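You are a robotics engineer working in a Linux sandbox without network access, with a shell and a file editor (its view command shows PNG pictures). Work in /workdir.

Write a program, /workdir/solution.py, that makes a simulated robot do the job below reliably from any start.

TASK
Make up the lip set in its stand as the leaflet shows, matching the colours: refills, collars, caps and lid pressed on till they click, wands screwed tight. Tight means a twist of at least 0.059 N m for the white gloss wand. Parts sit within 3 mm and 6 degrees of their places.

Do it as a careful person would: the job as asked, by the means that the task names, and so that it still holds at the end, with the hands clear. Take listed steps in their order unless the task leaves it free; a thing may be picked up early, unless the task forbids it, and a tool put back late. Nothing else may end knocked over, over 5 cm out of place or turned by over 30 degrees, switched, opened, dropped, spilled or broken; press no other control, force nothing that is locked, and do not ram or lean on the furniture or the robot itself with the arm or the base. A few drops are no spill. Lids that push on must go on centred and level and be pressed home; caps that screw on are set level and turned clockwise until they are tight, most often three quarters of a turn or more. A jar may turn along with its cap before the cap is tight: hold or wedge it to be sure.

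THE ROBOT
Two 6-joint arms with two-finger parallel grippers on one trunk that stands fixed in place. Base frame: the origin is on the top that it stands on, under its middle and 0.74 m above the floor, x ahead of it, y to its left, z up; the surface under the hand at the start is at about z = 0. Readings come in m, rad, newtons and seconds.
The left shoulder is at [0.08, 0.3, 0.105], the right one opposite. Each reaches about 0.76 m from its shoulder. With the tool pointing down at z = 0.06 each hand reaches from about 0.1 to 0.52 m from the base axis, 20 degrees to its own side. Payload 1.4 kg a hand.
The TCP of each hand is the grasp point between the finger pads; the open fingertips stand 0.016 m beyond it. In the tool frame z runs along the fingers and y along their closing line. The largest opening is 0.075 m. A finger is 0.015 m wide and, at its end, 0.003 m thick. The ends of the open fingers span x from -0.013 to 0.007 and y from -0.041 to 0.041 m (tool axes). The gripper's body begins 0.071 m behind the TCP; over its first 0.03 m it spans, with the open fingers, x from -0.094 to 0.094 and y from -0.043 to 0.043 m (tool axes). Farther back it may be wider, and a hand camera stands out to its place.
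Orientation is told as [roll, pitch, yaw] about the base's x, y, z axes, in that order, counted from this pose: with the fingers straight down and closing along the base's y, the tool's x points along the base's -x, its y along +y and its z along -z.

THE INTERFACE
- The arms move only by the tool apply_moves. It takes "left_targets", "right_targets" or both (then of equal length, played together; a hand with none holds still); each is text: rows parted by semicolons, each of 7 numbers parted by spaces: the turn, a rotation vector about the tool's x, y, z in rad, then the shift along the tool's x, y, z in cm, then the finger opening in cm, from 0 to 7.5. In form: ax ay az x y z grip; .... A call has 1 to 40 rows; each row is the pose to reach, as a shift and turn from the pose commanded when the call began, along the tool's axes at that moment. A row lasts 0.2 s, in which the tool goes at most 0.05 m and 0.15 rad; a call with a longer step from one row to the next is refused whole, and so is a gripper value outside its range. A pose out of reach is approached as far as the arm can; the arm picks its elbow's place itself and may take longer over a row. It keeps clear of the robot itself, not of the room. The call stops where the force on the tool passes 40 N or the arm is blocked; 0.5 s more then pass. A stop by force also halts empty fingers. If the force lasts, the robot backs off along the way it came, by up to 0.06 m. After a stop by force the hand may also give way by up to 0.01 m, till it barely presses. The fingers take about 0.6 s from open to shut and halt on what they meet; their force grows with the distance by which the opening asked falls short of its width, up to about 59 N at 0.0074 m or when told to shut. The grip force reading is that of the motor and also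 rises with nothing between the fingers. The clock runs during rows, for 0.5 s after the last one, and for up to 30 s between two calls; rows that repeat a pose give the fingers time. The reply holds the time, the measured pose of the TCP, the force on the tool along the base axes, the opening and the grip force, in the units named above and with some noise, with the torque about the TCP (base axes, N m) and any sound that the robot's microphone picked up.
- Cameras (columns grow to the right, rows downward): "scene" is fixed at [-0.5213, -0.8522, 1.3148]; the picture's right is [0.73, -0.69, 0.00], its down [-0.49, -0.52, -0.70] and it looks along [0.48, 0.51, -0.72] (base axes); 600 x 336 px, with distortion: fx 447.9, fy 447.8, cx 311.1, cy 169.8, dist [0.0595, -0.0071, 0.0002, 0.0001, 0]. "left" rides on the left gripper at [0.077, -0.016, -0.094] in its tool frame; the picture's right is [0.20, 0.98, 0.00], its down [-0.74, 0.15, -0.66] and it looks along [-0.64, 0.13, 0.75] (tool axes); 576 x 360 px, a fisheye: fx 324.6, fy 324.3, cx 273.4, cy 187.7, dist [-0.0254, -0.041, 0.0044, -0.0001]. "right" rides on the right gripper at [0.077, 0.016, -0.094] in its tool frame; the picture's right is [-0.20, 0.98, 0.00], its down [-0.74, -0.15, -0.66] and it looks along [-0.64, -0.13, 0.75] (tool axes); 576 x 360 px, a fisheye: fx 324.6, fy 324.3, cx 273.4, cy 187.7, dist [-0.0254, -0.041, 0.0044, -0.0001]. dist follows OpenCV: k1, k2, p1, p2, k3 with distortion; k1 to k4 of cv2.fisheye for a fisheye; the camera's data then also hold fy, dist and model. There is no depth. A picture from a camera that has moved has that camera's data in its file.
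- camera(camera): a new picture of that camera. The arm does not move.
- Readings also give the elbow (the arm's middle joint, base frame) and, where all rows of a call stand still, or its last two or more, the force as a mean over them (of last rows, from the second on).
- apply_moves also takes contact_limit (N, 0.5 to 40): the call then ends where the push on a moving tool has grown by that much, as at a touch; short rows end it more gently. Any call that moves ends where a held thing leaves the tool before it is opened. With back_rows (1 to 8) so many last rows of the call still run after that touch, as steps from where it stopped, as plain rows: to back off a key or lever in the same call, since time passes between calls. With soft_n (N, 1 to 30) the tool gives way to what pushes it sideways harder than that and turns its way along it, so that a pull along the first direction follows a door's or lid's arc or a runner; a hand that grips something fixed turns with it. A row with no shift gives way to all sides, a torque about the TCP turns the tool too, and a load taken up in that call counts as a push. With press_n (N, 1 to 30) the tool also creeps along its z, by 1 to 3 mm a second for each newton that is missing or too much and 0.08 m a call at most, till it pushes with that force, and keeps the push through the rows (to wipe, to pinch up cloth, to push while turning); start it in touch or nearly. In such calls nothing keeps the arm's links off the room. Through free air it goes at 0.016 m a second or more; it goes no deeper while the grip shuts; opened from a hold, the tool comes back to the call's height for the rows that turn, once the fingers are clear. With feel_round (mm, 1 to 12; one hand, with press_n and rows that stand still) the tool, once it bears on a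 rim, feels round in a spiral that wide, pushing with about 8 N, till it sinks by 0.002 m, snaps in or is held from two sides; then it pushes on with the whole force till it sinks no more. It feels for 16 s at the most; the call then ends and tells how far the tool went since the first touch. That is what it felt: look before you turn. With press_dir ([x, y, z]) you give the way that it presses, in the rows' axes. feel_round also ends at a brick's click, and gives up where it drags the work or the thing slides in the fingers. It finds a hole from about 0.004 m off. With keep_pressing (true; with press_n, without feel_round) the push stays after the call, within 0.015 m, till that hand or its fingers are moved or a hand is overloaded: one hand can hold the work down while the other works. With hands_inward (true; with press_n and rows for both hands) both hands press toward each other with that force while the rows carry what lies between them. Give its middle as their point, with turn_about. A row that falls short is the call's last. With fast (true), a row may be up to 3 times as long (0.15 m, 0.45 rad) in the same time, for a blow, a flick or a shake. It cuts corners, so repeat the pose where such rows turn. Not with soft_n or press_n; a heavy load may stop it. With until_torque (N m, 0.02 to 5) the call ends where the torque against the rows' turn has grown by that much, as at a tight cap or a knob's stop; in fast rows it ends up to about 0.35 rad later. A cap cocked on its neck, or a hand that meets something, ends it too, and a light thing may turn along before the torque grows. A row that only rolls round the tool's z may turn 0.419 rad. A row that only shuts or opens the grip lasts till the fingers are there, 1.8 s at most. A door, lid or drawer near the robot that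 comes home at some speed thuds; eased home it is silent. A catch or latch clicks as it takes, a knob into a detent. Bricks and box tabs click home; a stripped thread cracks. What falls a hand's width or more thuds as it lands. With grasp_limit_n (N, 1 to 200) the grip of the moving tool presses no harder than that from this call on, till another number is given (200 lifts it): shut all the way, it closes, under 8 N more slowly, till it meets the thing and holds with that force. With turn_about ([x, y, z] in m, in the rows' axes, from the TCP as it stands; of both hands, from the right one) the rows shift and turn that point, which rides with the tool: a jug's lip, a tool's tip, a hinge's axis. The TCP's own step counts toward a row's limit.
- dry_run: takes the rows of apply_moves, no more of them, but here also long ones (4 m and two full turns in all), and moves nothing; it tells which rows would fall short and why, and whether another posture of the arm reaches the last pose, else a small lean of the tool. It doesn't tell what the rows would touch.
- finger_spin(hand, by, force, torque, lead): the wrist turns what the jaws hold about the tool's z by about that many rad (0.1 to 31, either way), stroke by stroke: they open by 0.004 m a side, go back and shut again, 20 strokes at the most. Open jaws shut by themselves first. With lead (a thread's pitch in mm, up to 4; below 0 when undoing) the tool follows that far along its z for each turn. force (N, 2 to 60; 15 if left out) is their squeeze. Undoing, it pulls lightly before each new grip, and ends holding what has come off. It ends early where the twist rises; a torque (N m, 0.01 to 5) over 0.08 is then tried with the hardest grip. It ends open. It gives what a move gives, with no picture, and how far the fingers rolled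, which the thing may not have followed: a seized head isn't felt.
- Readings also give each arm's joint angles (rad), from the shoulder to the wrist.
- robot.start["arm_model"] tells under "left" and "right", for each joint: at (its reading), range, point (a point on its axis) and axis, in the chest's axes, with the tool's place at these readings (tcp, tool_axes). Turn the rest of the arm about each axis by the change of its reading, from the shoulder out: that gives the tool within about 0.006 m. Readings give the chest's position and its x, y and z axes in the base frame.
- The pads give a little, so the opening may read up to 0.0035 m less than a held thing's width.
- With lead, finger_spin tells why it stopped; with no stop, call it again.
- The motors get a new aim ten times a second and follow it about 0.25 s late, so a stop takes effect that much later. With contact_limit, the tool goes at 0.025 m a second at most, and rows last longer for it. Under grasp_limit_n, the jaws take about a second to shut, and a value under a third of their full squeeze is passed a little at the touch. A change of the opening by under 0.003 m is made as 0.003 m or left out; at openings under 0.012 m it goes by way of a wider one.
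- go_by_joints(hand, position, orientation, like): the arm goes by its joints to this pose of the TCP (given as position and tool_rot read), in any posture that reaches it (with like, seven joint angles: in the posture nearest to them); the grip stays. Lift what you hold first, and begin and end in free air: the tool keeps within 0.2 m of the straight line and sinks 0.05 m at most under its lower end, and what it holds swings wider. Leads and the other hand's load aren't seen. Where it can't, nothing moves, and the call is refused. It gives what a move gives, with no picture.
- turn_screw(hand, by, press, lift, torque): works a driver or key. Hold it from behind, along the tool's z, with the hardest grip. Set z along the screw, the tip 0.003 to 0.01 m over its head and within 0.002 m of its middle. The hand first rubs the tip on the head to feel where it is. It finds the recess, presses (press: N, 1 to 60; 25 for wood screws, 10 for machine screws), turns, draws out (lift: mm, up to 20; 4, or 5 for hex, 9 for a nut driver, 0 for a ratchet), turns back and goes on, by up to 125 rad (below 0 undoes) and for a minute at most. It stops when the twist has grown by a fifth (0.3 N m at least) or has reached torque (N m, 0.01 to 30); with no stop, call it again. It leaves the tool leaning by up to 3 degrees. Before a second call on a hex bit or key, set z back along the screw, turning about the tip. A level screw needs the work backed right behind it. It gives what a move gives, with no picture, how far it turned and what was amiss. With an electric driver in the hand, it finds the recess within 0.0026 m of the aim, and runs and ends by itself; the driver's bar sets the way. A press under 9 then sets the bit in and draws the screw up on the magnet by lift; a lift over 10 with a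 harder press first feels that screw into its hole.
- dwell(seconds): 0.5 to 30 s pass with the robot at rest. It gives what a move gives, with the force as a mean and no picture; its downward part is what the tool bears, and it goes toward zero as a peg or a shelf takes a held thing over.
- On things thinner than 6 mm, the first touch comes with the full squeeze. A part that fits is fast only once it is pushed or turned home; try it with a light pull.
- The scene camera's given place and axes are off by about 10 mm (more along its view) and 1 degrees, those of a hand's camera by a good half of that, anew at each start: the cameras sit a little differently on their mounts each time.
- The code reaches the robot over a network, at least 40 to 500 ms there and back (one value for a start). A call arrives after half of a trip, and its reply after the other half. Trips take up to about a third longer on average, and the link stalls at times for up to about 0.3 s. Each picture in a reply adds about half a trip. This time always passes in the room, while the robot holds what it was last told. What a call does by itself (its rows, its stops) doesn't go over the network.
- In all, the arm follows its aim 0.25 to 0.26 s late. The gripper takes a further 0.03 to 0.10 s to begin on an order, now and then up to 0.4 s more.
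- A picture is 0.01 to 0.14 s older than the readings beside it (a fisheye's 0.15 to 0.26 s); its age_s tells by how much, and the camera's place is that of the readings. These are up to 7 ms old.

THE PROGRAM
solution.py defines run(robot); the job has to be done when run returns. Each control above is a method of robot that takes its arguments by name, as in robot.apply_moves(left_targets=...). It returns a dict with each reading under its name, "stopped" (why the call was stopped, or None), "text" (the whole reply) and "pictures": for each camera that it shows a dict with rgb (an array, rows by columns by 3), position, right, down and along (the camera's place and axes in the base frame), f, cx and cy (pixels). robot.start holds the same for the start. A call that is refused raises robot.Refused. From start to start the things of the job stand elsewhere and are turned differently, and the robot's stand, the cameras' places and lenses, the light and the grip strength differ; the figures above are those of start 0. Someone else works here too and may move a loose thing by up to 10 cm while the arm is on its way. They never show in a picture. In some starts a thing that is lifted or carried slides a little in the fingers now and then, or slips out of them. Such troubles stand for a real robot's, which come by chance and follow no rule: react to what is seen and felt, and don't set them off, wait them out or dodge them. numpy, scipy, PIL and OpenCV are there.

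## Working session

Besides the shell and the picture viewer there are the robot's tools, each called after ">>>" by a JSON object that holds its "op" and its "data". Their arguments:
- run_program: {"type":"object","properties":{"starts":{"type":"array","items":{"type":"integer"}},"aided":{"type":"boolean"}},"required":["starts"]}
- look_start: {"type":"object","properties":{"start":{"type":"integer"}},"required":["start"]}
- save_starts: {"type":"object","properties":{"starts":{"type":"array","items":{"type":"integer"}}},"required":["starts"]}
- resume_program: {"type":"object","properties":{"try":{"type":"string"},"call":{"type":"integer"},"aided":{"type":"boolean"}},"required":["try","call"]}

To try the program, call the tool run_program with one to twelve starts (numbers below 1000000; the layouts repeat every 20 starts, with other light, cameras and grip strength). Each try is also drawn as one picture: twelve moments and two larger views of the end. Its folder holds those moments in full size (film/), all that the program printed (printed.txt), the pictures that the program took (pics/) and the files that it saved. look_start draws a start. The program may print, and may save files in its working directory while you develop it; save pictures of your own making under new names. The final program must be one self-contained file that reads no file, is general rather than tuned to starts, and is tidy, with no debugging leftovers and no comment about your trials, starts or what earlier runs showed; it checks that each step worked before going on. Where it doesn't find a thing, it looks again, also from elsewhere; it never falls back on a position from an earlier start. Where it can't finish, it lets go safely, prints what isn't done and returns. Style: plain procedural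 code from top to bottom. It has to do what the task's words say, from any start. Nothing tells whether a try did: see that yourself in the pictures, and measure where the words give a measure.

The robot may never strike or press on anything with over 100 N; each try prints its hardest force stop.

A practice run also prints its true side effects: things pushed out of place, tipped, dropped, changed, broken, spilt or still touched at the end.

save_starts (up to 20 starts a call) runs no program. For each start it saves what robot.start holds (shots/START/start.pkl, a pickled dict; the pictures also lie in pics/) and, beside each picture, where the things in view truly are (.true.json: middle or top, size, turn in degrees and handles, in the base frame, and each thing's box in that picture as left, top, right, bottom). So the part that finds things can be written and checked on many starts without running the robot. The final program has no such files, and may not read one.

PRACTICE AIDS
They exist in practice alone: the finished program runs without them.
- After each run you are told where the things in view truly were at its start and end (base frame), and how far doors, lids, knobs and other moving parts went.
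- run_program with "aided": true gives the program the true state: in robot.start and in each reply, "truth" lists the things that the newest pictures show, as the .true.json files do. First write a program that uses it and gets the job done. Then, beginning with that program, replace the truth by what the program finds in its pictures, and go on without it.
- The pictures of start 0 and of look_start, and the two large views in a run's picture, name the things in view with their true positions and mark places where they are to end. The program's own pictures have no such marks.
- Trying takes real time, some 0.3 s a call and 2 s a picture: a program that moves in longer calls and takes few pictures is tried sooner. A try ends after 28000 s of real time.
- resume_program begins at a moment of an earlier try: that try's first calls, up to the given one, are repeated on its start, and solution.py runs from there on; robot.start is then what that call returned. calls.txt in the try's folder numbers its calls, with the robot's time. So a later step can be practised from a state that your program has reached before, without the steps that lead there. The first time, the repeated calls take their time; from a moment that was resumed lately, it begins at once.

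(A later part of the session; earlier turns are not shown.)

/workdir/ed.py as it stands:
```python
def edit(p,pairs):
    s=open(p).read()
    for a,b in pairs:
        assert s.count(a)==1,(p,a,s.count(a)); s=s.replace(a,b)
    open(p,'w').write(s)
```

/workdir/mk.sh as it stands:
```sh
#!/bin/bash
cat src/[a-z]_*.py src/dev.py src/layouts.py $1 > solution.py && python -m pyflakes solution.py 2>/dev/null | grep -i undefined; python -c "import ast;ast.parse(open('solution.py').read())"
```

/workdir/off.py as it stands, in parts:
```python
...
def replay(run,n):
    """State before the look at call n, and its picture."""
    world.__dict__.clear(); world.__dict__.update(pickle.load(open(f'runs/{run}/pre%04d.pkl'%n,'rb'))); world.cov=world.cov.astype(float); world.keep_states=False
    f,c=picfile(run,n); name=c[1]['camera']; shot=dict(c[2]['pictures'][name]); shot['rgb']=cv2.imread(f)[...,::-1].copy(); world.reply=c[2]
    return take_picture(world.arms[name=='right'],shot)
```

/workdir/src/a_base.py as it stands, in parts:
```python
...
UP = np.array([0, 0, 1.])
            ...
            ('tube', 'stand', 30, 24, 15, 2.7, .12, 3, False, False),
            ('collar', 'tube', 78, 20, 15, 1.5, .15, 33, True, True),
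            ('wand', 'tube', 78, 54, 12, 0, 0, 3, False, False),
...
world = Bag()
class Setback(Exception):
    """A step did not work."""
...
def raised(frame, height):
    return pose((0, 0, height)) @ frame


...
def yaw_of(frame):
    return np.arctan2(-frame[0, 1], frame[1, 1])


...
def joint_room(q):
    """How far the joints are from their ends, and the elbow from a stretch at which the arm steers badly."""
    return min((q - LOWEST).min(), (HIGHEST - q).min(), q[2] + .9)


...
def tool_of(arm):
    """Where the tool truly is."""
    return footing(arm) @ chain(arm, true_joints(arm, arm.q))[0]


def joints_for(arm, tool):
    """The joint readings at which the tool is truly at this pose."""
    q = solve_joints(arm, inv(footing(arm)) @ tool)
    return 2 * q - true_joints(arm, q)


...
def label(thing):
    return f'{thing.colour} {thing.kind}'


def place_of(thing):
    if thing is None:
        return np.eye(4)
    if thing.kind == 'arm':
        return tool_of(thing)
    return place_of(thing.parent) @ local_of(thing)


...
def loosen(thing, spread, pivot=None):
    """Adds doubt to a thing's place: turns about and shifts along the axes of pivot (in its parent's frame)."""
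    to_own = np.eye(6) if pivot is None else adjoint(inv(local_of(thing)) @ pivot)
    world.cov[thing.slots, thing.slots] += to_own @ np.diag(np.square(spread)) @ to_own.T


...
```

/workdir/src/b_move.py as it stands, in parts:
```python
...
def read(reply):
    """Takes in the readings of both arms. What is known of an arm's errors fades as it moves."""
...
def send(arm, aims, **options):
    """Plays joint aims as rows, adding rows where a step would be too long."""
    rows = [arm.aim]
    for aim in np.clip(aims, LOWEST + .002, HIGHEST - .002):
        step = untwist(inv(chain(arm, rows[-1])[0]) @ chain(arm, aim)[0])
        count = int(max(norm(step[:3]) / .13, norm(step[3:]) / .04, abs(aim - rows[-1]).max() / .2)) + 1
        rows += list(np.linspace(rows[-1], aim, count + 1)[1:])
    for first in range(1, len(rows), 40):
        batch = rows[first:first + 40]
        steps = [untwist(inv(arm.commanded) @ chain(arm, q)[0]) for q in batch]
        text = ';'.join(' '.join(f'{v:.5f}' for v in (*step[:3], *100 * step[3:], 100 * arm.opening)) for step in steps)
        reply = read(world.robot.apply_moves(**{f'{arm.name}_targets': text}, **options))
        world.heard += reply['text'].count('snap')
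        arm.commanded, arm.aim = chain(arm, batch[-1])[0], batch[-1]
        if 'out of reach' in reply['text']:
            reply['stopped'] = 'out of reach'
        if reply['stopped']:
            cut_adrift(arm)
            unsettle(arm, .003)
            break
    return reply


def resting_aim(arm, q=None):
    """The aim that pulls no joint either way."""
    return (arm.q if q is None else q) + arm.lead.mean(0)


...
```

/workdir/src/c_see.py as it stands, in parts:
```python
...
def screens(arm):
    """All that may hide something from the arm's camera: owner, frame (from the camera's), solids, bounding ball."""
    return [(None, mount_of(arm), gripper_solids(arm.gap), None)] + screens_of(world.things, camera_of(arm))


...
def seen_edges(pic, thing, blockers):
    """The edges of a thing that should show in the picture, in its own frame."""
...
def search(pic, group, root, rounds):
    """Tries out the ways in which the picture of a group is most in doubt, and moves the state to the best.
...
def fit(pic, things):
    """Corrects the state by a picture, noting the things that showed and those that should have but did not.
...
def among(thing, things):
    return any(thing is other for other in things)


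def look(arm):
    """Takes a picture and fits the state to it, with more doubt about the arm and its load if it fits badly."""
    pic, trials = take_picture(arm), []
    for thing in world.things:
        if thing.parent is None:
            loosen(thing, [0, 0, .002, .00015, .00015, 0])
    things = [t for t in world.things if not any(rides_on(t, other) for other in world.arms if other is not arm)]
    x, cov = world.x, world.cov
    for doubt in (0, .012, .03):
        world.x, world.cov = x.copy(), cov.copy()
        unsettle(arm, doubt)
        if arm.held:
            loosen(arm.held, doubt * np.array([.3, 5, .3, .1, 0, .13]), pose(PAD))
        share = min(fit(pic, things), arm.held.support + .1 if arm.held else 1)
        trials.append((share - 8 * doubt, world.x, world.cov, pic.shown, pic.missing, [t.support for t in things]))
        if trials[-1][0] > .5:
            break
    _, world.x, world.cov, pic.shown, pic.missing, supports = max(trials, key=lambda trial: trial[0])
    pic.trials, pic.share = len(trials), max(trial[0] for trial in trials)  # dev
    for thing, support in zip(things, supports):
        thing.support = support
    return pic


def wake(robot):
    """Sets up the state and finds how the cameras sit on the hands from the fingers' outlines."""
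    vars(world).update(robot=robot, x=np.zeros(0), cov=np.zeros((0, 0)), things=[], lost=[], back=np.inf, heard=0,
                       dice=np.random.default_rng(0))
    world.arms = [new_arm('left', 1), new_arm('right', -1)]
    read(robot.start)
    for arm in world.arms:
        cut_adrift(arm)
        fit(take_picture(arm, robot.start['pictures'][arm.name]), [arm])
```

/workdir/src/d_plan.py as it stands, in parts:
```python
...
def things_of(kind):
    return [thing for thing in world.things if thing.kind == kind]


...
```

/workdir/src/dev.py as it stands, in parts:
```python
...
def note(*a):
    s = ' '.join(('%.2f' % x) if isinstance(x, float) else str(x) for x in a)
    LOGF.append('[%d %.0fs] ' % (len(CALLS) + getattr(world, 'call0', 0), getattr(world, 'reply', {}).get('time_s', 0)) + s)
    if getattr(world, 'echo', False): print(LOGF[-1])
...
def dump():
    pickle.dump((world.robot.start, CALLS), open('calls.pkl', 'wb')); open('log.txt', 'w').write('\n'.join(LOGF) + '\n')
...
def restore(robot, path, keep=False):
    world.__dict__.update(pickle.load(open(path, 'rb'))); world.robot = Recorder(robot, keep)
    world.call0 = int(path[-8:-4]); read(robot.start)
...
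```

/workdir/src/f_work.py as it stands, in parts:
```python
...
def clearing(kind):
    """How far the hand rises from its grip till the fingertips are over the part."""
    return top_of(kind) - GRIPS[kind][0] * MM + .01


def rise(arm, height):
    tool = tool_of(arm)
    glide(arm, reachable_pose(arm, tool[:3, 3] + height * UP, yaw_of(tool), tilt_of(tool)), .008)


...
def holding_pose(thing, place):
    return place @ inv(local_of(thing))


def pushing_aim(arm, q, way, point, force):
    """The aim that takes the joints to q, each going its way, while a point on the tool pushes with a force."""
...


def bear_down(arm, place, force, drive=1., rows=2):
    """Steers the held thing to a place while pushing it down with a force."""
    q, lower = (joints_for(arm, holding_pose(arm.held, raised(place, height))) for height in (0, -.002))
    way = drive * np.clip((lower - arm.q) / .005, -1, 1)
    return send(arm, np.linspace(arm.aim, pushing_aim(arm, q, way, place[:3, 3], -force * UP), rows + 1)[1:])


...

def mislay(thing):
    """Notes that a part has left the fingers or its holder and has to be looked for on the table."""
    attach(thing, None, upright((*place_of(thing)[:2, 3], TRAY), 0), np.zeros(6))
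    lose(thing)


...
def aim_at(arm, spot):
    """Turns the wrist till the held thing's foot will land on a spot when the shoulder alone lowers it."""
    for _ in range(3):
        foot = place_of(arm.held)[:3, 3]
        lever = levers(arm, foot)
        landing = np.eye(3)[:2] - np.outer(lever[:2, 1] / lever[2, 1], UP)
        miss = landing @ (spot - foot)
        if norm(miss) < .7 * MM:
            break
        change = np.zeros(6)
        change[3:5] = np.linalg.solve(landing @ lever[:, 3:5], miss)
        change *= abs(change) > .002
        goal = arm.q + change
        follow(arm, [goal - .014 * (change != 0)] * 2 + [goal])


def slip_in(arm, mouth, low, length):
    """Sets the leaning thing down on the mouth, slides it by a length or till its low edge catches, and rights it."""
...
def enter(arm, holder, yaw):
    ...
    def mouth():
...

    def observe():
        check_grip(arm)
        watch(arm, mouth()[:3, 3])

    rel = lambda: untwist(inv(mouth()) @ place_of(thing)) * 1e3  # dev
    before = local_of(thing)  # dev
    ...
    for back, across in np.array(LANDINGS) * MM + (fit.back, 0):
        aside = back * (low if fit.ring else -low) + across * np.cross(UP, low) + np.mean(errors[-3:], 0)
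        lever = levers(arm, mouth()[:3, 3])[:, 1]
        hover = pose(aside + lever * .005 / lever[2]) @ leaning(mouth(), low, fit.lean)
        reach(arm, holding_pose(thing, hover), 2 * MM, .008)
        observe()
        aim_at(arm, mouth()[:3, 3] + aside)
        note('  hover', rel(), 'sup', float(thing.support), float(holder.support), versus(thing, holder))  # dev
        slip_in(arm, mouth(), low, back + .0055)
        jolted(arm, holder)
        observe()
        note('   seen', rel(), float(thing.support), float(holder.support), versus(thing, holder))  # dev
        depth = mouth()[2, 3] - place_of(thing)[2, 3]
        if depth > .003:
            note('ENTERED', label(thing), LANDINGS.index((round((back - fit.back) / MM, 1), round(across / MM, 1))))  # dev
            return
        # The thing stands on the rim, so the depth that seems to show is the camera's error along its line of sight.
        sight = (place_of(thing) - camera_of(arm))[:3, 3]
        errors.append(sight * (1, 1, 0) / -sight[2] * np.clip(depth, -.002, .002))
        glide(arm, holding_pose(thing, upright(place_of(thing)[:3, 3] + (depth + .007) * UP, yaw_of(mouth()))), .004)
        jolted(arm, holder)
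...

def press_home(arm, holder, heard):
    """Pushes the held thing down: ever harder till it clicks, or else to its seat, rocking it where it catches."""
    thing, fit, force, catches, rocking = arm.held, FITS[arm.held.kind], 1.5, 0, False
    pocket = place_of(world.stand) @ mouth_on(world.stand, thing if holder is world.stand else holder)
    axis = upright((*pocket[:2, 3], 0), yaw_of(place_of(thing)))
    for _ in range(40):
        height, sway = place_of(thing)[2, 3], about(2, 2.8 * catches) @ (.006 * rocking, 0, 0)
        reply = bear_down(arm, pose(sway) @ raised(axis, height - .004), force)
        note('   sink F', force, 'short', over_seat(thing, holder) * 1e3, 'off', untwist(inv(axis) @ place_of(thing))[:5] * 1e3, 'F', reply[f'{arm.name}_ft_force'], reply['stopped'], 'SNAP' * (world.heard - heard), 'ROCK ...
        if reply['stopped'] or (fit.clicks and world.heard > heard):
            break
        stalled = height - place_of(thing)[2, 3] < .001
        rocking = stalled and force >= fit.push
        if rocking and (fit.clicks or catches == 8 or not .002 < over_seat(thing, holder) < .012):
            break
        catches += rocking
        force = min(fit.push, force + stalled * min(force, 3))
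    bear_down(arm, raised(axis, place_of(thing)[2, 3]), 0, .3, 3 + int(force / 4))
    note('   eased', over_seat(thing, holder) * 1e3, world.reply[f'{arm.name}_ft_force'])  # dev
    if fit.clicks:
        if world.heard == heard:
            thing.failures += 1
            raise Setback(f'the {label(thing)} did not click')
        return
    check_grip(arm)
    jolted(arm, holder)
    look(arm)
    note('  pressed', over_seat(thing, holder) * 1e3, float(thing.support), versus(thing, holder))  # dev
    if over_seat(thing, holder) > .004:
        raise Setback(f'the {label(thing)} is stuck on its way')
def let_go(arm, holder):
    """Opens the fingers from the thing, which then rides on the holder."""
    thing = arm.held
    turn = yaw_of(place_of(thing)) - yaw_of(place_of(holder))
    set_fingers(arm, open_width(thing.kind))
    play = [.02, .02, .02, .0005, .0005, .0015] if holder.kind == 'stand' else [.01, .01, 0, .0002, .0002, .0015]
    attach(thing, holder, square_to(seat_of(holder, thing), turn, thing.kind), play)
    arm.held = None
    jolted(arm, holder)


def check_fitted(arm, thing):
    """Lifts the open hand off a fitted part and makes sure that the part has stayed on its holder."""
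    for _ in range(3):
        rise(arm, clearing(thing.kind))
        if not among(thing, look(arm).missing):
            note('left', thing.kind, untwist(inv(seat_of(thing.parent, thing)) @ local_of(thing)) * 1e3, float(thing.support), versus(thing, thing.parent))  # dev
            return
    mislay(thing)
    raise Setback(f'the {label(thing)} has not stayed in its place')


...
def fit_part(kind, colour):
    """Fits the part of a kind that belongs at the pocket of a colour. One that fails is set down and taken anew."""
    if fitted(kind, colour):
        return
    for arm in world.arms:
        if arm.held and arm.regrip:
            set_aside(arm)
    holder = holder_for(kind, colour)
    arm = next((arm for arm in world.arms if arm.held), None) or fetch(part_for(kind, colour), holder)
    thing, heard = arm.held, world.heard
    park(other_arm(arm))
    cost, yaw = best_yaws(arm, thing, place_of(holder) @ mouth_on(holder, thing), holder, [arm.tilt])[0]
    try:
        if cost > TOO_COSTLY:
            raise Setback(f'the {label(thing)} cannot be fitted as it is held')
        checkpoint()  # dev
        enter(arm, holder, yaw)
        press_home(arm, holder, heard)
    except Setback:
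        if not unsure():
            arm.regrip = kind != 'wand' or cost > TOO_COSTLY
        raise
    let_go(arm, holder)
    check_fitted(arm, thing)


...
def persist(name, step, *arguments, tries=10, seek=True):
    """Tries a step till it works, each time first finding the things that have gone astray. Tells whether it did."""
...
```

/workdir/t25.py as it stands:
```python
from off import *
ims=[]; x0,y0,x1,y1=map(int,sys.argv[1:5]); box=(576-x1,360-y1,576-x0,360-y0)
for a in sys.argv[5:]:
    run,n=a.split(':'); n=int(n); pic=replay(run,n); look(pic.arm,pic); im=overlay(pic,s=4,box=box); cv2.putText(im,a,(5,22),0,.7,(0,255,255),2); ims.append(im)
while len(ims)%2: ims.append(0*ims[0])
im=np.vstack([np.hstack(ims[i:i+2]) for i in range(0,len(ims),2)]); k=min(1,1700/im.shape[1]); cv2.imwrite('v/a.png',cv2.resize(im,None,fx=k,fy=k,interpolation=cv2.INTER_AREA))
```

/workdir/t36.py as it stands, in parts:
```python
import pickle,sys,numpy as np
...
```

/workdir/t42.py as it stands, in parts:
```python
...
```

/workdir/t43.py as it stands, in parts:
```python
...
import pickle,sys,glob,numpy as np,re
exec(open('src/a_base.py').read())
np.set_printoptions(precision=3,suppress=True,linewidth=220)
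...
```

```bash
cd /workdir; cat > t44.py <<'E'
import re,glob,sys,numpy as np,collections
D=collections.defaultdict(list); H=collections.defaultdict(list)
for d in sorted(sum([glob.glob('runs/%s_*'%k) for k in sys.argv[1:]],[])):
    try: L=open(d+'/log.txt').read().split('\n')
    except: continue
    for i,l in enumerate(L):
        if '====' in l: kind=l.split()[4]
        if ' sink F' in l:
            m=re.search(r'sink F ([\d.]+) short (\S+)',l); F,s=float(m.group(1)),float(m.group(2))
        if ' eased ' in l: D[kind].append((s,float(l.split()[3]),float(l.split(',')[-1].strip(' ]'))))
        if 'in hand [' in l: H[kind].append((float(re.search(r'in hand \[(.*?)\]',l).group(1).split()[1]),d[5:],l.split()[0][1:]))
for k,v in D.items():
    a=np.array(v); P=[0,5,50,95,100]
    print(k,len(v),'last',np.percentile(a[:,0],P).round(1),'eased',np.percentile(a[:,1],P).round(1),'rise',np.percentile(a[:,1]-a[:,0],P).round(1),'Fz',np.percentile(a[:,2],P).round(1))
for k,v in H.items():
    a=np.array([x[0] for x in v]); print(k,len(v),'in-hand pitch',np.percentile(a,[0,5,25,50,75,95,100]).round(),[x for x in v if abs(x[0])>90])
E
python t44.py 030 031 032; python t42.py 032_start43:142 032_start43:144 032_start43:147 032_start43:149| cut -c1-170; python t36.py 032_start43 138 150 collar | cut -c1-250; python t41.py 032_start43 140 146 right | cut -c1-170
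```

```text
tube 61 last [-4.3 -3.  -1.   1.  22. ] eased [-2.8 -2.  -0.3  2.4 27.8] rise [-0.3  0.4  0.7  3.1  5.8] Fz [-4.9 -2.9  1.   3.6  4.1]
wand 68 last [-3.8 -2.4 -1.  38.8 39.6] eased [-2.4 -1.5 -0.2 38.7 42.2] rise [-0.9  0.3  0.9  2.7  5.7] Fz [-5.3 -4.6  0.4  3.2  3.7]
case 57 last [-4.1 -3.2 -1.2  0.3  0.4] eased [-2.7 -2.5  0.1  1.   1.1] rise [0.3 0.5 0.8 1.7 2.6] Fz [-4.  -3.5  1.1  4.   5. ]
pot 20 last [-3.8 -2.8 -0.6  0.8  0.9] eased [-2.2 -2.   0.4  2.4  4.7] rise [0.6 0.6 0.8 3.6 3.9] Fz [-3.6 -2.9  0.6  3.   3.3]
collar 48 last [-15.  -10.9  -4.   -1.6   1.2] eased [-4.4 -3.4 -0.9  0.1  3. ] rise [ 0.8  1.1  2.6  7.7 14.4] Fz [-3.5 -3.2  1.1  3.9  6.6]
refill 39 last [-5.  -4.3 -2.  -0.1  0.1] eased [-1.  -0.8 -0.1  1.   1.6] rise [0.5 0.8 2.3 4.  4.7] Fz [-4.6 -3.2 -0.2  4.   4.4]
cap 45 last [-17.3 -11.6  -2.1  -0.1   0.4] eased [-2.7 -1.9 -0.3  1.   1.8] rise [ 0.3  0.7  1.9 10.4 15.8] Fz [-3.5 -2.3  1.5  4.2  5. ]
lid 12 last [-18.7 -11.1  -1.8  -0.2   0. ] eased [-1.2 -1.1 -0.3  1.1  1.2] rise [ 0.5  0.6  1.5 11.  19.7] Fz [-5.1 -2.5  1.5  5.1  7.4]
tube 133 in-hand pitch [-42. -18.  -3.   1.   5.  26.  42.] []
wand 68 in-hand pitch [-77. -23.  -8.   2.   9.  42.  55.] []
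case 273 in-hand pitch [-66. -25.  -5.  -0.   2.  14.  83.] []
pot 92 in-hand pitch [-42. -30.  -5.  -0.   1.  37.  59.] []
collar 49 in-hand pitch [-173.  -41.  -23.   15.   38.   54.   72.] [(-172.56, '032_start43', '144')]
refill 39 in-hand pitch [-90. -53. -37. -20. -11.   9.  25.] []
cap 46 in-hand pitch [-46. -20.  -3.   2.  15.  34.  43.] []
lid 13 in-hand pitch [-20.  -9.  -1.   1.   1.  12.  14.] []
032_start43:142 before tool tilt 180 reading tilt 169 pos [230.05  54.12 156.19] foot [ -2.04 -16.17  -0.17  -5.13  -3.97  -0.34] mount [ 0.71  0.51 -1.76  1.61  5.06 -3.
    held [0. 0. 0. 0. 0. 0.] world rot [  22.14  -33.57 1122.99] z axis [-15.76 -34.71 999.27]
    tool sd [12.05  8.78 10.87]
032_start43:142 after  tool tilt 182 reading tilt 169 pos [229.78  55.34 155.84] foot [ -2.13 -16.17  -0.17  -5.18  -3.92  -0.34] mount [ 0.8   0.45 -1.73  1.62  5.07 -3.
    held [ -3.09 -77.67   0.02   0.28  -0.07  -0.09] world rot [  63.37 -107.03 1127.65] z axis [ -53.45 -104.77  993.06]
     [('white stand', np.float32(0.97), 214, [-0.0, -0.0]), ('teal tube', np.float32(0.83), 105, [5.0, -1.0]), ('pink refill', np.float32(0.84), 32, [0.0, 0.0]), ('green 
032_start43:144 before tool tilt 67 reading tilt 54 pos [234.16  59.51 119.89] foot [ -2.13 -16.17  -0.17  -5.18  -3.92  -0.34] mount [ 0.8   0.45 -1.73  1.62  5.07 -3.58
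    held [ -3.09 -77.67   0.02   0.28  -0.07  -0.09] world rot [   0.5    -3.11 1118.76] z axis [  -2.25   -1.97 1000.  ]
    tool sd [5.11 3.78 5.69]
032_start43:144 after  tool tilt 68 reading tilt 54 pos [235.98  58.95 119.79] foot [ -2.62 -16.77  -0.18  -5.04  -3.94  -0.5 ] mount [ 0.82  0.35 -1.71  1.63  5.08 -3.6 
    held [  -0.43 -172.56   -0.19    0.55   -0.07    0.05] world rot [  54.86  -87.86 1110.16] z axis [-43.32 -88.1  995.17]
     [('white stand', np.float32(0.98), 243, [-0.0, -0.0]), ('teal tube', np.float32(0.89), 107, [5.0, -1.0]), ('pink refill', np.float32(0.77), 58, [0.0, 0.0]), ('green 
032_start43:147 before tool tilt -22 reading tilt -47 pos [ 262.9  -323.48  157.34] foot [ -2.62 -16.77  -0.18  -5.04  -3.94  -0.5 ] mount [ 0.82  0.35 -1.7   1.63  5.08 
    held [  -0.43 -172.56   -0.19    0.55   -0.07    0.05] world rot [  -5.18   -8.41 -117.34] z axis [ -8.09   5.66 999.95]
    tool sd [ 7.31 12.07 10.34]
032_start43:147 after  tool tilt -25 reading tilt -47 pos [ 262.51 -322.61  157.67] foot [ -2.95 -16.86  -0.17  -5.    -4.02  -0.51] mount [ 0.81  0.49 -1.74  1.61  5.08 
    held [  -3.96 -178.55   -0.22    0.91   -0.09   -0.34] world rot [  -8.67  -11.31 -115.1 ] z axis [-10.78   9.3  999.9 ]
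     [('white wand', np.float32(1.0), 16, [0.0, 0.0]), ('gold collar', np.float32(0.96), 68, [-0.0, 0.0]), ('gold collar', np.float32(0.97), 43, [-11.0, 9.0]), ('gold col
032_start43:149 before tool tilt -51 reading tilt -72 pos [ 257.12 -324.03   34.78] foot [ -2.95 -16.86  -0.17  -5.    -4.02  -0.51] mount [ 0.81  0.49 -1.74  1.61  5.08 
    held [  -3.96 -178.55   -0.22    0.91   -0.09   -0.34] world rot [  -5.55   14.71 -112.39] z axis [ 14.99   4.71 999.88]
    tool sd [5.89 9.61 8.  ]
032_start43:149 after  tool tilt -53 reading tilt -72 pos [ 256.99 -323.47   34.93] foot [ -2.69 -16.89  -0.16  -4.98  -4.03  -0.51] mount [ 0.79  0.59 -1.76  1.6   5.07 
    held [  -6.89 -192.88   -0.29    1.37   -0.11   -0.47] world rot [  -8.03    2.47 -112.31] z axis [  2.92   7.87 999.96]
     [('gold collar', np.float32(0.88), 68, [-0.0, 0.0]), ('gold collar', np.float32(0.95), 43, [3.0, 8.0]), ('gold collar', np.float32(0.96), 68, [-0.0, -0.0]), ('white 
138 apply_ gold gloss col c[ 277 -197] z[ 5 15] t0 y83 []
139 apply_ gold gloss col c[ 277 -197] z[ 5 15] t0 y83 []
140 apply_ gold gloss col c[ 277 -197] z[ 5 15] t0 y83 []
141 apply_ gold gloss col c[ 277 -197] z[ 5 15] t0 y83 []
142 camera  []
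143 apply_  []
144 camera  []
145 apply_  []
146 apply_  []
147 camera gold gloss col c[ 277 -197] z[ 5 15] t0 y83 []
148 apply_ gold gloss col c[ 277 -197] z[ 5 15] t0 y83 []
149 camera gold gloss col c[ 277 -197] z[ 5 15] t0 y83 []
150 apply_ gold gloss col c[ 277 -197] z[ 5 15] t0 y83 []
140 5 aim [-0.093 -0.163  0.767 -0.732 -0.02  -0.042] q [-0.095 -0.165  0.764 -0.733 -0.022 -0.041] d [ 2  2  3  1  2 -1] J [-0.094 -0.164  0.     2.334  0.838  1.592  0.
141 28 aim [ 1.116  0.543 -0.594 -0.122 -0.002 -0.013] q [ 1.119  0.539 -0.587 -0.121  0.003 -0.011] d [-3  4 -7 -1 -6 -2] J [1.119 0.538 0.    0.984 1.449 1.567 0.009] m
143 7 aim [ 1.114  0.68  -0.659 -0.075  0.002 -0.017] q [ 1.112  0.676 -0.656 -0.074  0.003 -0.016] d [ 2  5 -3 -1 -1 -1] J [1.112 0.675 0.    0.916 1.496 1.567 0.016] mi
145 8 aim [ 1.114  0.584 -0.655 -0.087  0.002 -0.017] q [ 1.11   0.588 -0.64  -0.093  0.005 -0.016] d [  3  -4 -15   6  -3  -1] J [1.11  0.588 0.    0.93  1.478 1.567 0.0
146 21 aim [-0.087 -0.037  0.178 -0.09  -0.014 -0.043] q [-0.087 -0.043  0.177 -0.086 -0.021 -0.046] d [ 0  6  2 -4  7  4] J [-0.086 -0.042  0.     1.747  1.485  1.592  0
```

```bash
cd /workdir; cat > t45.py <<'E'
import re,glob,sys,numpy as np,collections
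LE=dict(tube=120,collar=150,wand=0,case=110,refill=150,cap=80,pot=70,lid=80)
D=collections.defaultdict(list); S=collections.Counter()
for d in sorted(sum([glob.glob('runs/%s_*'%k) for k in sys.argv[1:]],[])):
    try: L=open(d+'/log.txt').read().split('\n')
    except: continue
    for i,l in enumerate(L):
        if '====' in l: kind=l.split()[4]
        if ' hover [' in l:
            v=np.array(re.search(r'hover \[(.*?)\]',l).group(1).split(),float); D[kind].append((np.hypot(*v[:2])-LE[kind],d[5:],l.split()[0][1:]))
        if ' look ' in l: S[l.count('*'),'held  cpu' not in l]+=1
for k,v in D.items():
    a=np.array([x[0] for x in v]); print(k,len(v),np.percentile(a,[0,5,25,50,75,95,100]).round(),[(round(x[0]),)+x[1:] for x in v if abs(x[0])>50])
print(S)
E
python t45.py 030 031 032; grep -h "\* " runs/03[012]_*/log.txt | grep -v "held  cpu" | head -60 | cut -c1-150
```

```text
tube 135 [-13.  -9.  -5.  -1.   1.   7.  16.] []
wand 74 [ 0.  1.  2.  4.  7. 10. 13.] []
case 282 [-14.  -9.  -4.  -0.   2.   7.  27.] []
pot 94 [-15.  -9.  -6.  -3.   1.   3.  10.] []
collar 48 [-16. -12.  -5.   1.   4.  10.  12.] []
refill 43 [-23. -13.  -8.   0.   4.   7.  12.] []
cap 47 [-12.  -7.  -4.  -0.   4.  11.  31.] []
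lid 13 [ -5.  -3.   2.   5.  43. 133. 182.] [(73, '032_start15', '1177'), (182, '032_start35', '1482'), (100, '032_start55', '1149')]
Counter({(0, True): 3237, (0, False): 2191, (2, True): 33, (1, True): 20, (2, False): 9})
[790 1379s]       look left share 0.55 * missing [] held 0.54 cpu 0.29
[829 1448s]       look left share 0.48 ** missing [] held 0.38 cpu 0.46
[898 1568s]       look left share 0.49 ** missing [] held 0.49 cpu 0.52
[903 1582s]       look left share 0.48 ** missing [] held 0.38 cpu 0.43
[909 1588s]       look left share 0.48 ** missing [] held 0.38 cpu 0.44
[756 1303s]       look left share 0.49 ** missing [] held 0.39 cpu 0.49
[804 1383s]       look left share 0.49 ** missing [] held 0.39 cpu 0.51
[380 702s]       look right share 0.49 ** missing [] held 0.39 cpu 0.54
[1060 1682s]       look left share 0.46 ** missing [] held 0.45 cpu 0.57
[1012 1703s]       look right share 0.51 * missing ['white wand 0.24'] held 0.59 cpu 0.22
[39 81s]       look right share 0.37 ** missing ['white stand 0.29'] held 0.65 cpu 0.24
[584 1048s]       look right share 0.47 ** missing [] held 0.37 cpu 0.65
[978 1754s]       look left share 0.15 ** missing ['white wand 0.13', 'white stand 0.17'] held 0.69 cpu 0.28
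[997 1817s]       look left share 0.37 ** missing [] held 0.74 cpu 0.39
[1004 1827s]       look left share 0.53 * missing [] held 0.69 cpu 0.24
[243 417s]       look right share 0.40 ** missing ['brown tube 0.20', 'orange tube 0.08', 'gold collar 0.04', 'teal tube 0.21', 'white stand 0.12', 'g
[732 1280s]       look left share 0.49 ** missing ['pink case 0.05', 'white wand 0.15', 'white wand 0.15', 'white wand 0.14', 'brown tube 0.18', 'oran
[1035 1778s]       look left share 0.50 ** missing [] held 0.93 cpu 0.51
[850 1576s]       look left share 0.12 ** missing ['purple case 0.23', 'pink refill 0.14', 'white wand 0.16', 'white stand 0.13', 'teal tube 0.00', 'b
[852 1579s]       look left share 0.65 * missing [] held 0.65 cpu 0.11
[261 406s]       look right share 0.53 * missing [] held 0.53 cpu 0.35
[923 1477s]       look left share 0.58 ** missing [] held 0.97 cpu 0.51
[925 1480s]       look left share 0.60 ** missing [] held 0.91 cpu 0.49
[959 1530s]       look left share 0.30 ** missing ['white stand 0.18', 'teal tube 0.18'] held 0.50 cpu 0.36
[961 1533s]       look left share 0.54 * missing [] held 0.97 cpu 0.18
[986 1569s]       look left share 0.54 ** missing [] held 0.78 cpu 0.56
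[1019 1616s]       look left share 0.55 * missing ['gold cap 0.17'] held 0.95 cpu 0.27
[1127 1799s]       look right share 0.63 * missing [] held 0.92 cpu 0.32
[794 1385s]       look left share 0.27 ** missing ['gold cap 0.13', 'gold cap 0.00', 'red refill 0.21', 'purple case 0.11', 'white stand 0.26', 'teal 
[845 1479s]       look left share 0.15 ** missing ['purple case 0.23', 'white wand 0.08', 'white wand 0.02', 'white wand 0.11', 'white stand 0.11', 't
[403 669s]       look right share 0.45 ** missing ['teal tube 0.07', 'brown tube 0.10', 'gold collar 0.06', 'gold collar 0.10', 'white stand 0.18'] he
[828 1377s]       look left share 0.52 * missing [] held 0.76 cpu 0.25
[838 1390s]       look left share 0.47 ** missing ['white wand 0.04', 'white wand 0.14'] held 0.76 cpu 0.56
[844 1402s]       look left share 0.48 ** missing ['white wand 0.12'] held 0.65 cpu 0.51
[866 1435s]       look left share 0.56 * missing [] held 0.71 cpu 0.34
[923 1521s]       look left share 0.24 ** missing ['teal tube 0.21', 'orange tube 0.00', 'white wand 0.00', 'white stand 0.15'] held 0.68 cpu 0.41
[925 1524s]       look left share 0.20 ** missing ['white stand 0.36'] held 0.75 cpu 0.34
[1104 1813s]       look right share 0.31 ** missing ['pink refill 0.19', 'pink case 0.21', 'purple case 0.03', 'purple refill 0.20', 'white wand 0.00'
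[1149 1894s]       look left share 0.16 ** missing ['gold cap 0.17', 'gold cap 0.17', 'red case 0.10', 'pink case 0.11', 'purple case 0.21', 'purple r
[1151 1896s]       look left share 0.21 ** missing ['gold cap 0.15', 'red case 0.22', 'purple refill 0.11', 'white wand 0.01', 'orange tube 0.10', 'wh
[1155 1902s]       look left share 0.18 ** missing ['gold cap 0.14', 'purple case 0.08', 'white wand 0.01', 'orange tube 0.07', 'white wand 0.07', 'br
[1176 2204s]       look left share 0.52 * missing [] held 0.92 cpu 0.33
[258 436s]       look right share 0.60 * missing [] held 0.60 cpu 0.46
[315 516s]       look right share 0.75 * missing [] held 0.79 cpu 0.46
[372 598s]       look right share 0.74 * missing [] held 0.79 cpu 0.42
[429 679s]       look right share 0.74 * missing [] held 0.76 cpu 0.37
[490 767s]       look right share 0.70 * missing [] held 0.70 cpu 0.35
[550 853s]       look right share 0.84 * missing [] held 0.84 cpu 0.34
[1481 2312s]       look left share 0.50 ** missing [] held 0.87 cpu 0.52
[1485 2321s]       look left share 0.35 ** missing ['green pot 0.16', 'teal tube 0.07', 'white wand 0.24'] held 0.39 cpu 0.51
[849 1504s]       look left share 0.83 * missing [] held 0.96 cpu 0.37
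[1147 2181s]       look left share 0.56 * missing [] held 0.73 cpu 0.27
[1079 1753s]       look left share 0.67 * missing [] held 0.93 cpu 0.30
```

```bash
cd /workdir; cp -r src old/src_ctx8; cat ed.py; python - <<'E'
from ed import edit
edit('src/a_base.py',[("('collar', 'tube', 78, 20, 15, 1.5, .15, 33, True, True)","('collar', 'tube', 78, 20, 15, 1.5, .15, 36, True, True)")])
edit('src/b_move.py',[("        world.heard += reply['text'].count('snap')\n","        world.clicked |= 'snap' in reply['text']\n")])
edit('src/c_see.py',[("back=np.inf, heard=0,\n                       dice=","back=np.inf,\n                       clicked=False, dice="),
("with more doubt about the arm and its load if it fits badly","with more doubt about the arm or its load if they fit badly"),
("    x, cov = world.x, world.cov\n    for doubt","    x, cov, slid = world.x, world.cov, False\n    for doubt"),
("        if arm.held:\n            loosen(arm.held, doubt *","        if slid:\n            loosen(arm.held, doubt *"),
("        share = min(fit(pic, things), arm.held.support + .1 if arm.held else 1)\n",
 "        share = fit(pic, things)\n        if arm.held:\n            share, slid = min(share, arm.held.support + .1), slid or arm.held.support < .5\n")])
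edit('src/f_work.py',[
("""        observe()
        aim_at(arm, mouth()[:3, 3] + aside)
""","""        observe()
        if joint_room(joints_for(arm, holding_pose(thing, mouth()))) < -.06:
            raise Setback(f'the {label(thing)} has turned in the fingers')
        aim_at(arm, mouth()[:3, 3] + aside)
"""),
("""        slip_in(arm, mouth(), low, back + .0055)
""","""        slip_in(arm, mouth(), low, back + .0055)
        if fit.clicks and world.clicked:
            note('ENTERED', label(thing), 0)  # dev
            return
"""),
("def press_home(arm, holder, heard):","def press_home(arm, holder):"),
("'SNAP' * (world.heard - heard)","'SNAP' * world.clicked"),
("""        if reply['stopped'] or (fit.clicks and world.heard > heard):
            break
        stalled = height - place_of(thing)[2, 3] < .001
""","""        if fit.clicks and world.clicked:
            break
        stalled = bool(reply['stopped']) or height - place_of(thing)[2, 3] < .001
"""),
("    bear_down(arm, raised(axis, place_of(thing)[2, 3]), 0, .3, 3 + int(force / 4))\n",
 "    send(arm, np.linspace(arm.aim, resting_aim(arm), 4 + int(force / 4))[1:])\n"),
("        if world.heard == heard:\n","        if not world.clicked:\n"),
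("""def bear_down(arm, place, force, drive=1., rows=2):""","""def bear_down(arm, place, force):"""),
("""    way = drive * np.clip((lower - arm.q) / .005, -1, 1)
    return send(arm, np.linspace(arm.aim, pushing_aim(arm, q, way, place[:3, 3], -force * UP), rows + 1)[1:])
""","""    way = np.clip((lower - arm.q) / .005, -1, 1)
    return send(arm, np.linspace(arm.aim, pushing_aim(arm, q, way, place[:3, 3], -force * UP), 3)[1:])
"""),
("""    turn = yaw_of(place_of(thing)) - yaw_of(place_of(holder))
    set_fingers""","""    turn = yaw_of(place_of(thing)) - yaw_of(place_of(holder))
    send(arm, [resting_aim(arm)])
    set_fingers"""),
("        if not among(thing, look(arm).missing):\n","        if among(thing, look(arm).shown):\n"),
("    thing, heard = arm.held, world.heard\n","    thing, world.clicked = arm.held, False\n"),
("press_home(arm, holder, heard)","press_home(arm, holder)"),
])
E
grep -n "heard" src/*.py; cat > t46.py <<'E'
# is the fitted part among the shown at the look that confirmed it?
from off import *
import re,collections
C=collections.Counter(); bad=[]
for d in sorted(sum([glob.glob('runs/%s_*'%k) for k in sys.argv[1:]],[])):
    try: L=open(d+'/log.txt').read().split('\n')
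    except: continue
    for l in L:
        m=re.match(r'\[(\d+) \d+s\] left (\w+) ',l)
        if m:
            n,kind=int(m.group(1)),m.group(2)
            try: pic=replay(d[5:],n)
            except Exception as e: C['skip']+=1; continue
            tool=tool_of(pic.arm)[:2,3]
            t=min([t for t in things_of(kind) if t.parent is not None],key=lambda t:norm(place_of(t)[:2,3]-tool))
            e=len(seen_edges(pic,t,screens(pic.arm))); C[kind,e>=14]+=1
            if e<22: bad.append((d[5:],n,kind,e))
print(C); print(bad)
E
python t46.py 030 031 032
```

```text
def edit(p,pairs):
    s=open(p).read()
    for a,b in pairs:
        assert s.count(a)==1,(p,a,s.count(a)); s=s.replace(a,b)
    open(p,'w').write(s)
Counter({('tube', True): 60, ('wand', True): 58, ('case', True): 56, ('collar', True): 42, ('refill', True): 39, ('cap', True): 39, ('pot', True): 19, ('lid', True): 11, ('case', False): 1, ('lid', False): 1})
[('030_start65', 936, 'case', 0), ('032_start55', 1161, 'lid', 0)]
```

```bash
cd /workdir; grep -B14 -A8 "^\[936 .*left case" runs/030_start65/log.txt | cut -c1-230; python t25.py 0 0 576 360 030_start65:932 030_start65:934 030_start65:936 2>&1 | tail -3
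```

```text
[924 1461s]   hover [-79.65 -77.83  -0.59   2.58  -1.98   4.35] sup 0.65 0.97 ERR [ 0.72  1.02 -0.78] tilt 6
[925 1467s]    slid [-53.02 -51.84   0.42  -1.05   2.43  -3.37] [0.0, 0.0, 1.2]
[926 1470s]    righted [-5.95 -2.59 -4.83  0.65  0.83 -9.63] [-0.7, 0.5, -1.7]
[927 1470s]       look right share 0.75  missing [] held 0.65 cpu 0.19
[927 1470s]    seen [-7.44 -3.62 -3.62  0.9   0.42 -9.45] 0.65 0.92 ERR [-0.16  1.17 -0.45] tilt 1
[927 1470s] ENTERED purple case 0
[928 1471s]    sink F 0 short 2.96 off [-0.53 -6.45 -1.75  0.67 -0.81] F [0.1, 1.1, 2.9] None 
[929 1472s]    sink F 0 short -1.24 off [0.43 0.64 1.29 1.49 0.14] F [0.6, 0.2, 4.7] None 
[930 1473s]    sink F 0 short -0.99 off [ 1.45 -3.36 -1.48  0.58 -0.91] F [3.6, 3.7, 7.2] None 
[931 1474s]    sink F 3 short -1.52 off [ 0.48 -1.35  1.32  1.37  0.09] F [3.4, 2.1, 11.4] None 
[932 1475s]    eased -0.89 [0.3, -0.9, 3.2]
[933 1475s]       look right share 0.73  missing [] held 0.65 cpu 0.21
[933 1475s]   pressed -0.78 0.65 ERR [-0.25  1.04 -0.78] tilt 1
[936 1478s]       look right share 0.83  missing [] held  cpu 0.19
[936 1478s] left case [    0.      0.  -1570.8     0.     -0.     -0. ] 0.65 ERR [-0.85  0.21 -0.  ] tilt 0
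[936 1478s] checkpoint 936
[937 1482s] ==== green pot white stand left tilt 16.00 cost 1.23 spot None
[940 1492s]       look left share 0.84  missing [] held  cpu 0.13
[942 1494s]       look left share 0.80  missing [] held  cpu 0.12
[942 1494s] pick h 27.00 miss [  5.18 -11.66   5.7   -3.2   -2.49   0.12] sup 0.62
[945 1498s]       look left share 0.77  missing [] held  cpu 0.11
[945 1498s] pick h 3.00 miss [-5.08  6.92 -1.61  1.5   0.96 -0.61] sup 0.61
[947 1501s] closed gap 37.40 force 27.10
    world.__dict__.clear(); world.__dict__.update(pickle.load(open(f'runs/{run}/pre%04d.pkl'%n,'rb'))); world.cov=world.cov.astype(float); world.keep_states=False
                                                              ~~~~^^^^^^^^^^^^^^^^^^^^^^^^^^^^^^^^^^
FileNotFoundError: [Errno 2] No such file or directory: 'runs/030_start65/pre0932.pkl'
```

```bash
cd /workdir; python t25.py 0 0 576 360 030_start65:933 030_start65:936 2>&1 | tail -3
```

```text
(no output)
```

View /workdir/v/a.png

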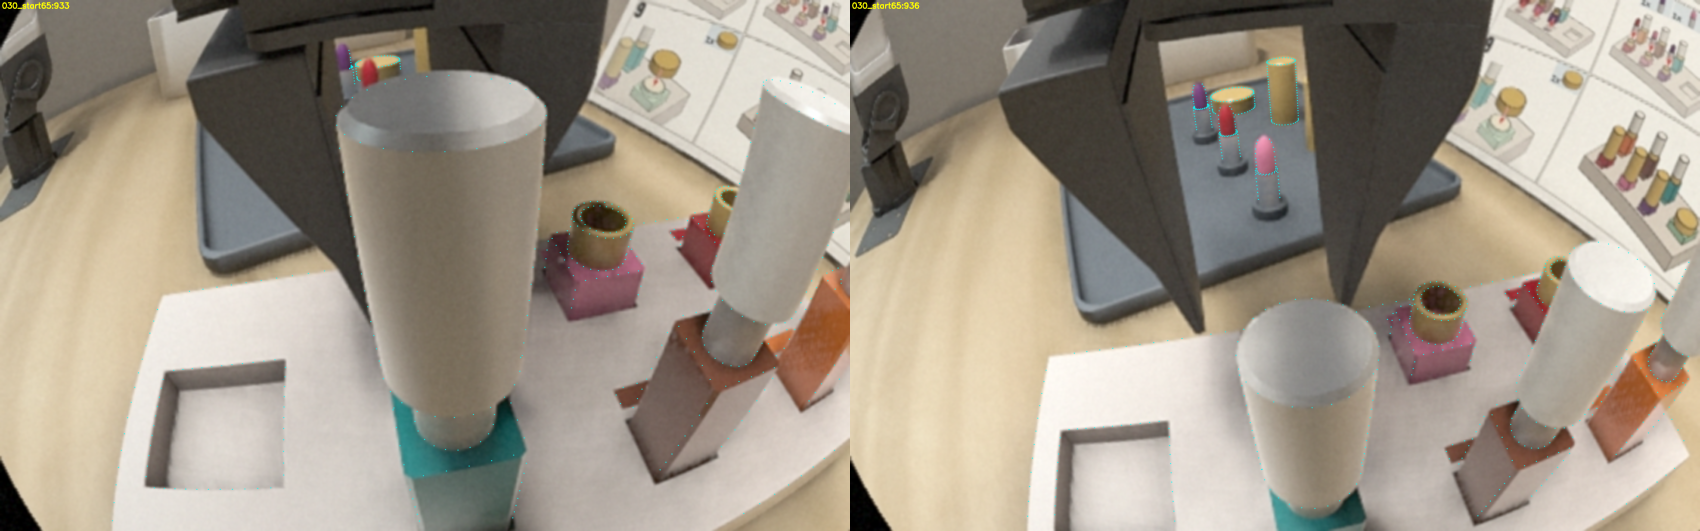

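```bash
cd /workdir; python - <<'E'
from ed import edit
edit('src/f_work.py',[
("""    for _ in range(3):
        rise(arm, clearing(thing.kind))
        if among(thing, look(arm).shown):
""","""    missing = []
    for _ in range(3):
        rise(arm, clearing(thing.kind))
        pic = look(arm)
        if among(thing, pic.shown):
"""),
("""            return
    mislay(thing)
    raise Setback(f'the {label(thing)} has not stayed in its place')
""","""            return
        missing += pic.missing
    if among(thing, missing):
        mislay(thing)
        raise Setback(f'the {label(thing)} has not stayed in its place')
""")])
E
cat > e22.py <<'E'

def run(robot):
    restore(robot, '/workdir/runs/RUN/stateNNNN.pkl'); world.clicked = False; world.echo = True; world.keep_states = False
    try:
        for step in STEPS: print(persist(str(step), fit_part, *step))
    except Exception as e: print(traceback.format_exc())
    finally: dump()
E
sed -e 's/RUN/032_start35/; s/NNNN/0222/; s/STEPS/[("collar","orange")]/' e22.py > e22a.py; ./mk.sh e22a.py; ls runs/032_start35/state0222.pkl runs/032_start35/state1472.pkl runs/032_start55/state1134.pkl; head -5 runs/032_start35/calls.txt; sed -n 220,224p runs/032_start35/calls.txt | cut -c1-120
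```

```text
runs/032_start35/state0222.pkl
runs/032_start35/state1472.pkl
runs/032_start55/state1134.pkl
1 2.7 s apply_moves
2 3.5 s go_by_joints
3 5.7 s apply_moves
4 6.5 s go_by_joints
5 9.3 s apply_moves
220 381.1 s apply_moves
221 382.9 s apply_moves
222 384.4 s apply_moves
223 389.2 s apply_moves
224 389.3 s camera
```

>>> {"op": "resume_program", "data": {"try": "032_start35", "call": 222, "aided": true}}

```text
start 35: the program ran to its end; ended at 442 s after 41 calls; force stops 0; side effects: none; picture: runs/033_start35/film.png
truly, at the start (base frame, m): stone lip set stand middle [0.436, -0.042, 0.015], turned -102.0 degrees; red lipstick case middle [0.309, 0.15, 0.026], turned 88.0 degrees; pink lipstick case middle [0.313, 0.274, 0.026], turned 88.0 degrees; purple lipstick case middle [0.311, 0.212, 0.026], turned 88.0 degrees; orange gloss tube middle [0.397, -0.305, 0.044], turned 93.0 degrees; brown gloss tube middle [0.4, -0.367, 0.044], turned 93.0 degrees; teal gloss tube middle [0.394, -0.243, 0.044], turned 93.0 degrees; green balm pot middle [0.34, 0.33, 0.02], turned 88.0 degrees; red lipstick refill middle [0.381, 0.209, 0.029], turned 88.0 degrees; gold lipstick cap middle [0.453, 0.269, 0.032], turned 88.0 degrees; pink lipstick refill middle [0.379, 0.147, 0.029], turned 88.0 degrees; gold lipstick cap middle [0.451, 0.207, 0.032], turned 88.0 degrees; purple lipstick refill middle [0.383, 0.271, 0.029], turned 88.0 degrees; gold lipstick cap middle [0.449, 0.145, 0.032], turned 88.0 degrees; gold gloss collar middle [0.324, -0.246, 0.01], turned 93.0 degrees; white gloss wand middle [0.466, -0.239, 0.05], turned 93.0 degrees
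truly, at the end (base frame, m): stone lip set stand middle [0.436, -0.042, 0.015], turned -102.0 degrees; red lipstick case middle [0.309, 0.15, 0.026], turned 88.0 degrees; pink lipstick case middle [0.313, 0.274, 0.026], turned 88.0 degrees; purple lipstick case middle [0.311, 0.212, 0.026], turned 88.0 degrees; orange gloss tube middle [0.48, 0.033, 0.045], turned -102.0 degrees; brown gloss tube middle [0.469, -0.018, 0.045], turned 168.0 degrees; teal gloss tube middle [0.46, -0.069, 0.045], turned 79.0 degrees; green balm pot middle [0.34, 0.33, 0.02], turned 88.0 degrees; red lipstick refill middle [0.381, 0.209, 0.029], turned 88.0 degrees; gold lipstick cap middle [0.453, 0.269, 0.032], turned 88.0 degrees; pink lipstick refill middle [0.379, 0.147, 0.029], turned 88.0 degrees; gold lipstick cap middle [0.451, 0.207, 0.032], turned 88.0 degrees; purple lipstick refill middle [0.383, 0.271, 0.029], turned 88.0 degrees; gold lipstick cap middle [0.449, 0.145, 0.032], turned 88.0 degrees; gold gloss collar middle [0.48, 0.033, 0.069], turned 118.0 degrees; white gloss wand middle [0.466, -0.239, 0.05], turned 93.0 degrees
3.92  0.89 -1.45 -0.44] F [10.4, 7.5, 2.4] None  
[241 416s]    sink F 1.50 short 2.07 off [-0.33 -2.18 -0.04  0.13  0.39] F [7.6, 6.9, 4.8] None  
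[242 417s]    sink F 3.00 short 1.35 off [-0.36 -7.19  1.97  0.77 -0.19] F [-0.8, -0.2, 4.8] None  
[243 418s]    sink F 6.00 short 0.08 off [-3.8  -3.22 -0.1  -0.06 -0.28] F [1.9, 1.4, 10.5] None  
[244 419s]    sink F 6.00 short -0.02 off [-0.39 -3.18  1.93 -0.06 -0.23] F [1.6, 2.2, 10.0] None  
[245 420s]    sink F 9.00 short -0.49 off [ -2.85 -10.26   0.42   0.12  -0.35] F [1.1, 0.7, 13.2] None  
[246 421s]    sink F 12.00 short -1.04 off [-2.94 -7.25  2.39 -0.36 -0.25] F [-4.9, -2.3, 13.6] None  
[247 422s]    sink F 15.00 short -2.10 off [-4.67 -4.26  1.35 -0.76 -0.25] F [-2.7, -0.7, 17.4] None  
[248 423s]    sink F 15.00 short -3.12 off [-3.81 -4.23  1.86 -0.48 -0.21] F [-0.6, -1.2, 17.8] None  
[249 424s]    sink F 15.00 short -3.92 off [-3.82 -4.22  1.85 -0.32 -0.35] F [-1.2, 0.7, 20.3] None  
[250 425s]    sink F 18.00 short -6.58 off [-4.77  4.8   1.29 -2.16 -0.29] F [-0.7, -0.2, 23.8] None  
[251 426s]    sink F 18.00 short -6.66 off [-3.91  3.81  1.8  -2.13 -0.42] F [0.1, -0.4, 23.9] None  
[252 427s]    sink F 21.00 short -10.62 off [-4.85 11.85  1.24 -3.47 -0.39] F [-2.8, -1.5, 24.4] None  
[253 428s]    sink F 21.00 short -8.96 off [-3.9   3.8   1.77 -3.09 -0.71] F [-0.8, -0.3, 26.2] None  
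[254 429s]    sink F 24.00 short -13.40 off [-4.9  15.86  1.19 -4.47 -0.82] F [-1.3, -0.1, 27.5] None  
[255 430s]    sink F 24.00 short -13.43 off [-4.89 11.84  3.19 -4.26 -0.29] F [-2.2, -2.9, 28.4] None  
[256 431s]    sink F 27.00 short -1.46 off [ -0.02 -24.34   1.96   1.28   0.86] F [0.0, -1.3, 5.2] stopped in row 2 (right hand): the arm was blocked (hand on something outside); the commanded pose is now the measured one  
[257 433s]    sink F 30.00 short -2.10 off [-1.89 -7.4   0.76  0.65 -0.04] F [-0.2, 0.7, 4.5] stopped in row 6 (right hand): the arm was blocked (hand on something outside); the commanded pose is now the measured one  
[258 435s]    sink F 33.00 short -3.44 off [ -3.6  -10.45   1.73  -0.14  -0.18] F [-1.5, -2.2, 3.1] stopped in row 6 (right hand): the arm was blocked (hand on something outside); the commanded pose is now the measured one SNAP 
[259 438s]    eased -1.28 [-6.1, -2.6, -1.1]
[263 442s]       look right share 0.83  missing [] held  cpu 0.23
[263 442s] left collar [ -0.02   1.31 850.58   0.03  -0.03  -0.13] 0.76 ERR [ 0.22  0.29 -0.13] tilt 0
[263 442s] checkpoint 263
True
```

```bash
cd /workdir; sed -e 's/RUN/032_start35/; s/NNNN/1472/; s/STEPS/[("lid","green")]/' e22.py > e22a.py; ./mk.sh e22a.py; python t42.py 032_start55:1147 032_start35:1481 | grep -v "^     \[" | cut -c1-130
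```

```text
032_start55:1147 before tool tilt 562 reading tilt 660 pos [ 404.55 -110.37   70.53] foot [  5.89 -15.02   0.44  -1.08  -2.93  -3.
    held [ 0.9  -1.42  0.03  0.14  0.09 -0.18] world rot [ -32.21  -71.87 -869.39] z axis [-49.95  57.57 997.09]
    tool sd [7.24 6.71 8.22]
032_start55:1147 after  tool tilt 551 reading tilt 660 pos [ 403.49 -108.39   66.58] foot [  5.89 -15.03   0.44  -1.08  -2.93  -3.
    held [  -2.63 -108.98    0.16    0.79    0.06    0.07] world rot [ -75.93 -161.3  -870.71] z axis [-109.95  132.04  985.13]
032_start35:1481 before tool tilt 578 reading tilt 686 pos [ 402.24 -114.95   74.76] foot [  6.81 -16.13   0.21  -0.86  -0.95  -3.
    held [-0.23  3.88 -0.15  0.17  0.19 -0.21] world rot [ -33.2   -75.92 -882.  ] z axis [-52.66  60.37 996.79]
    tool sd [6.7  6.18 7.7 ]
032_start35:1481 after  tool tilt 575 reading tilt 686 pos [ 401.8  -115.08   73.88] foot [  6.81 -16.12   0.21  -0.86  -0.95  -3.
    held [ -14.27 -189.14   -0.26    1.51    0.02    0.26] world rot [-130.1  -246.67 -880.41] z axis [-159.75  213.46  963.8 ]
```

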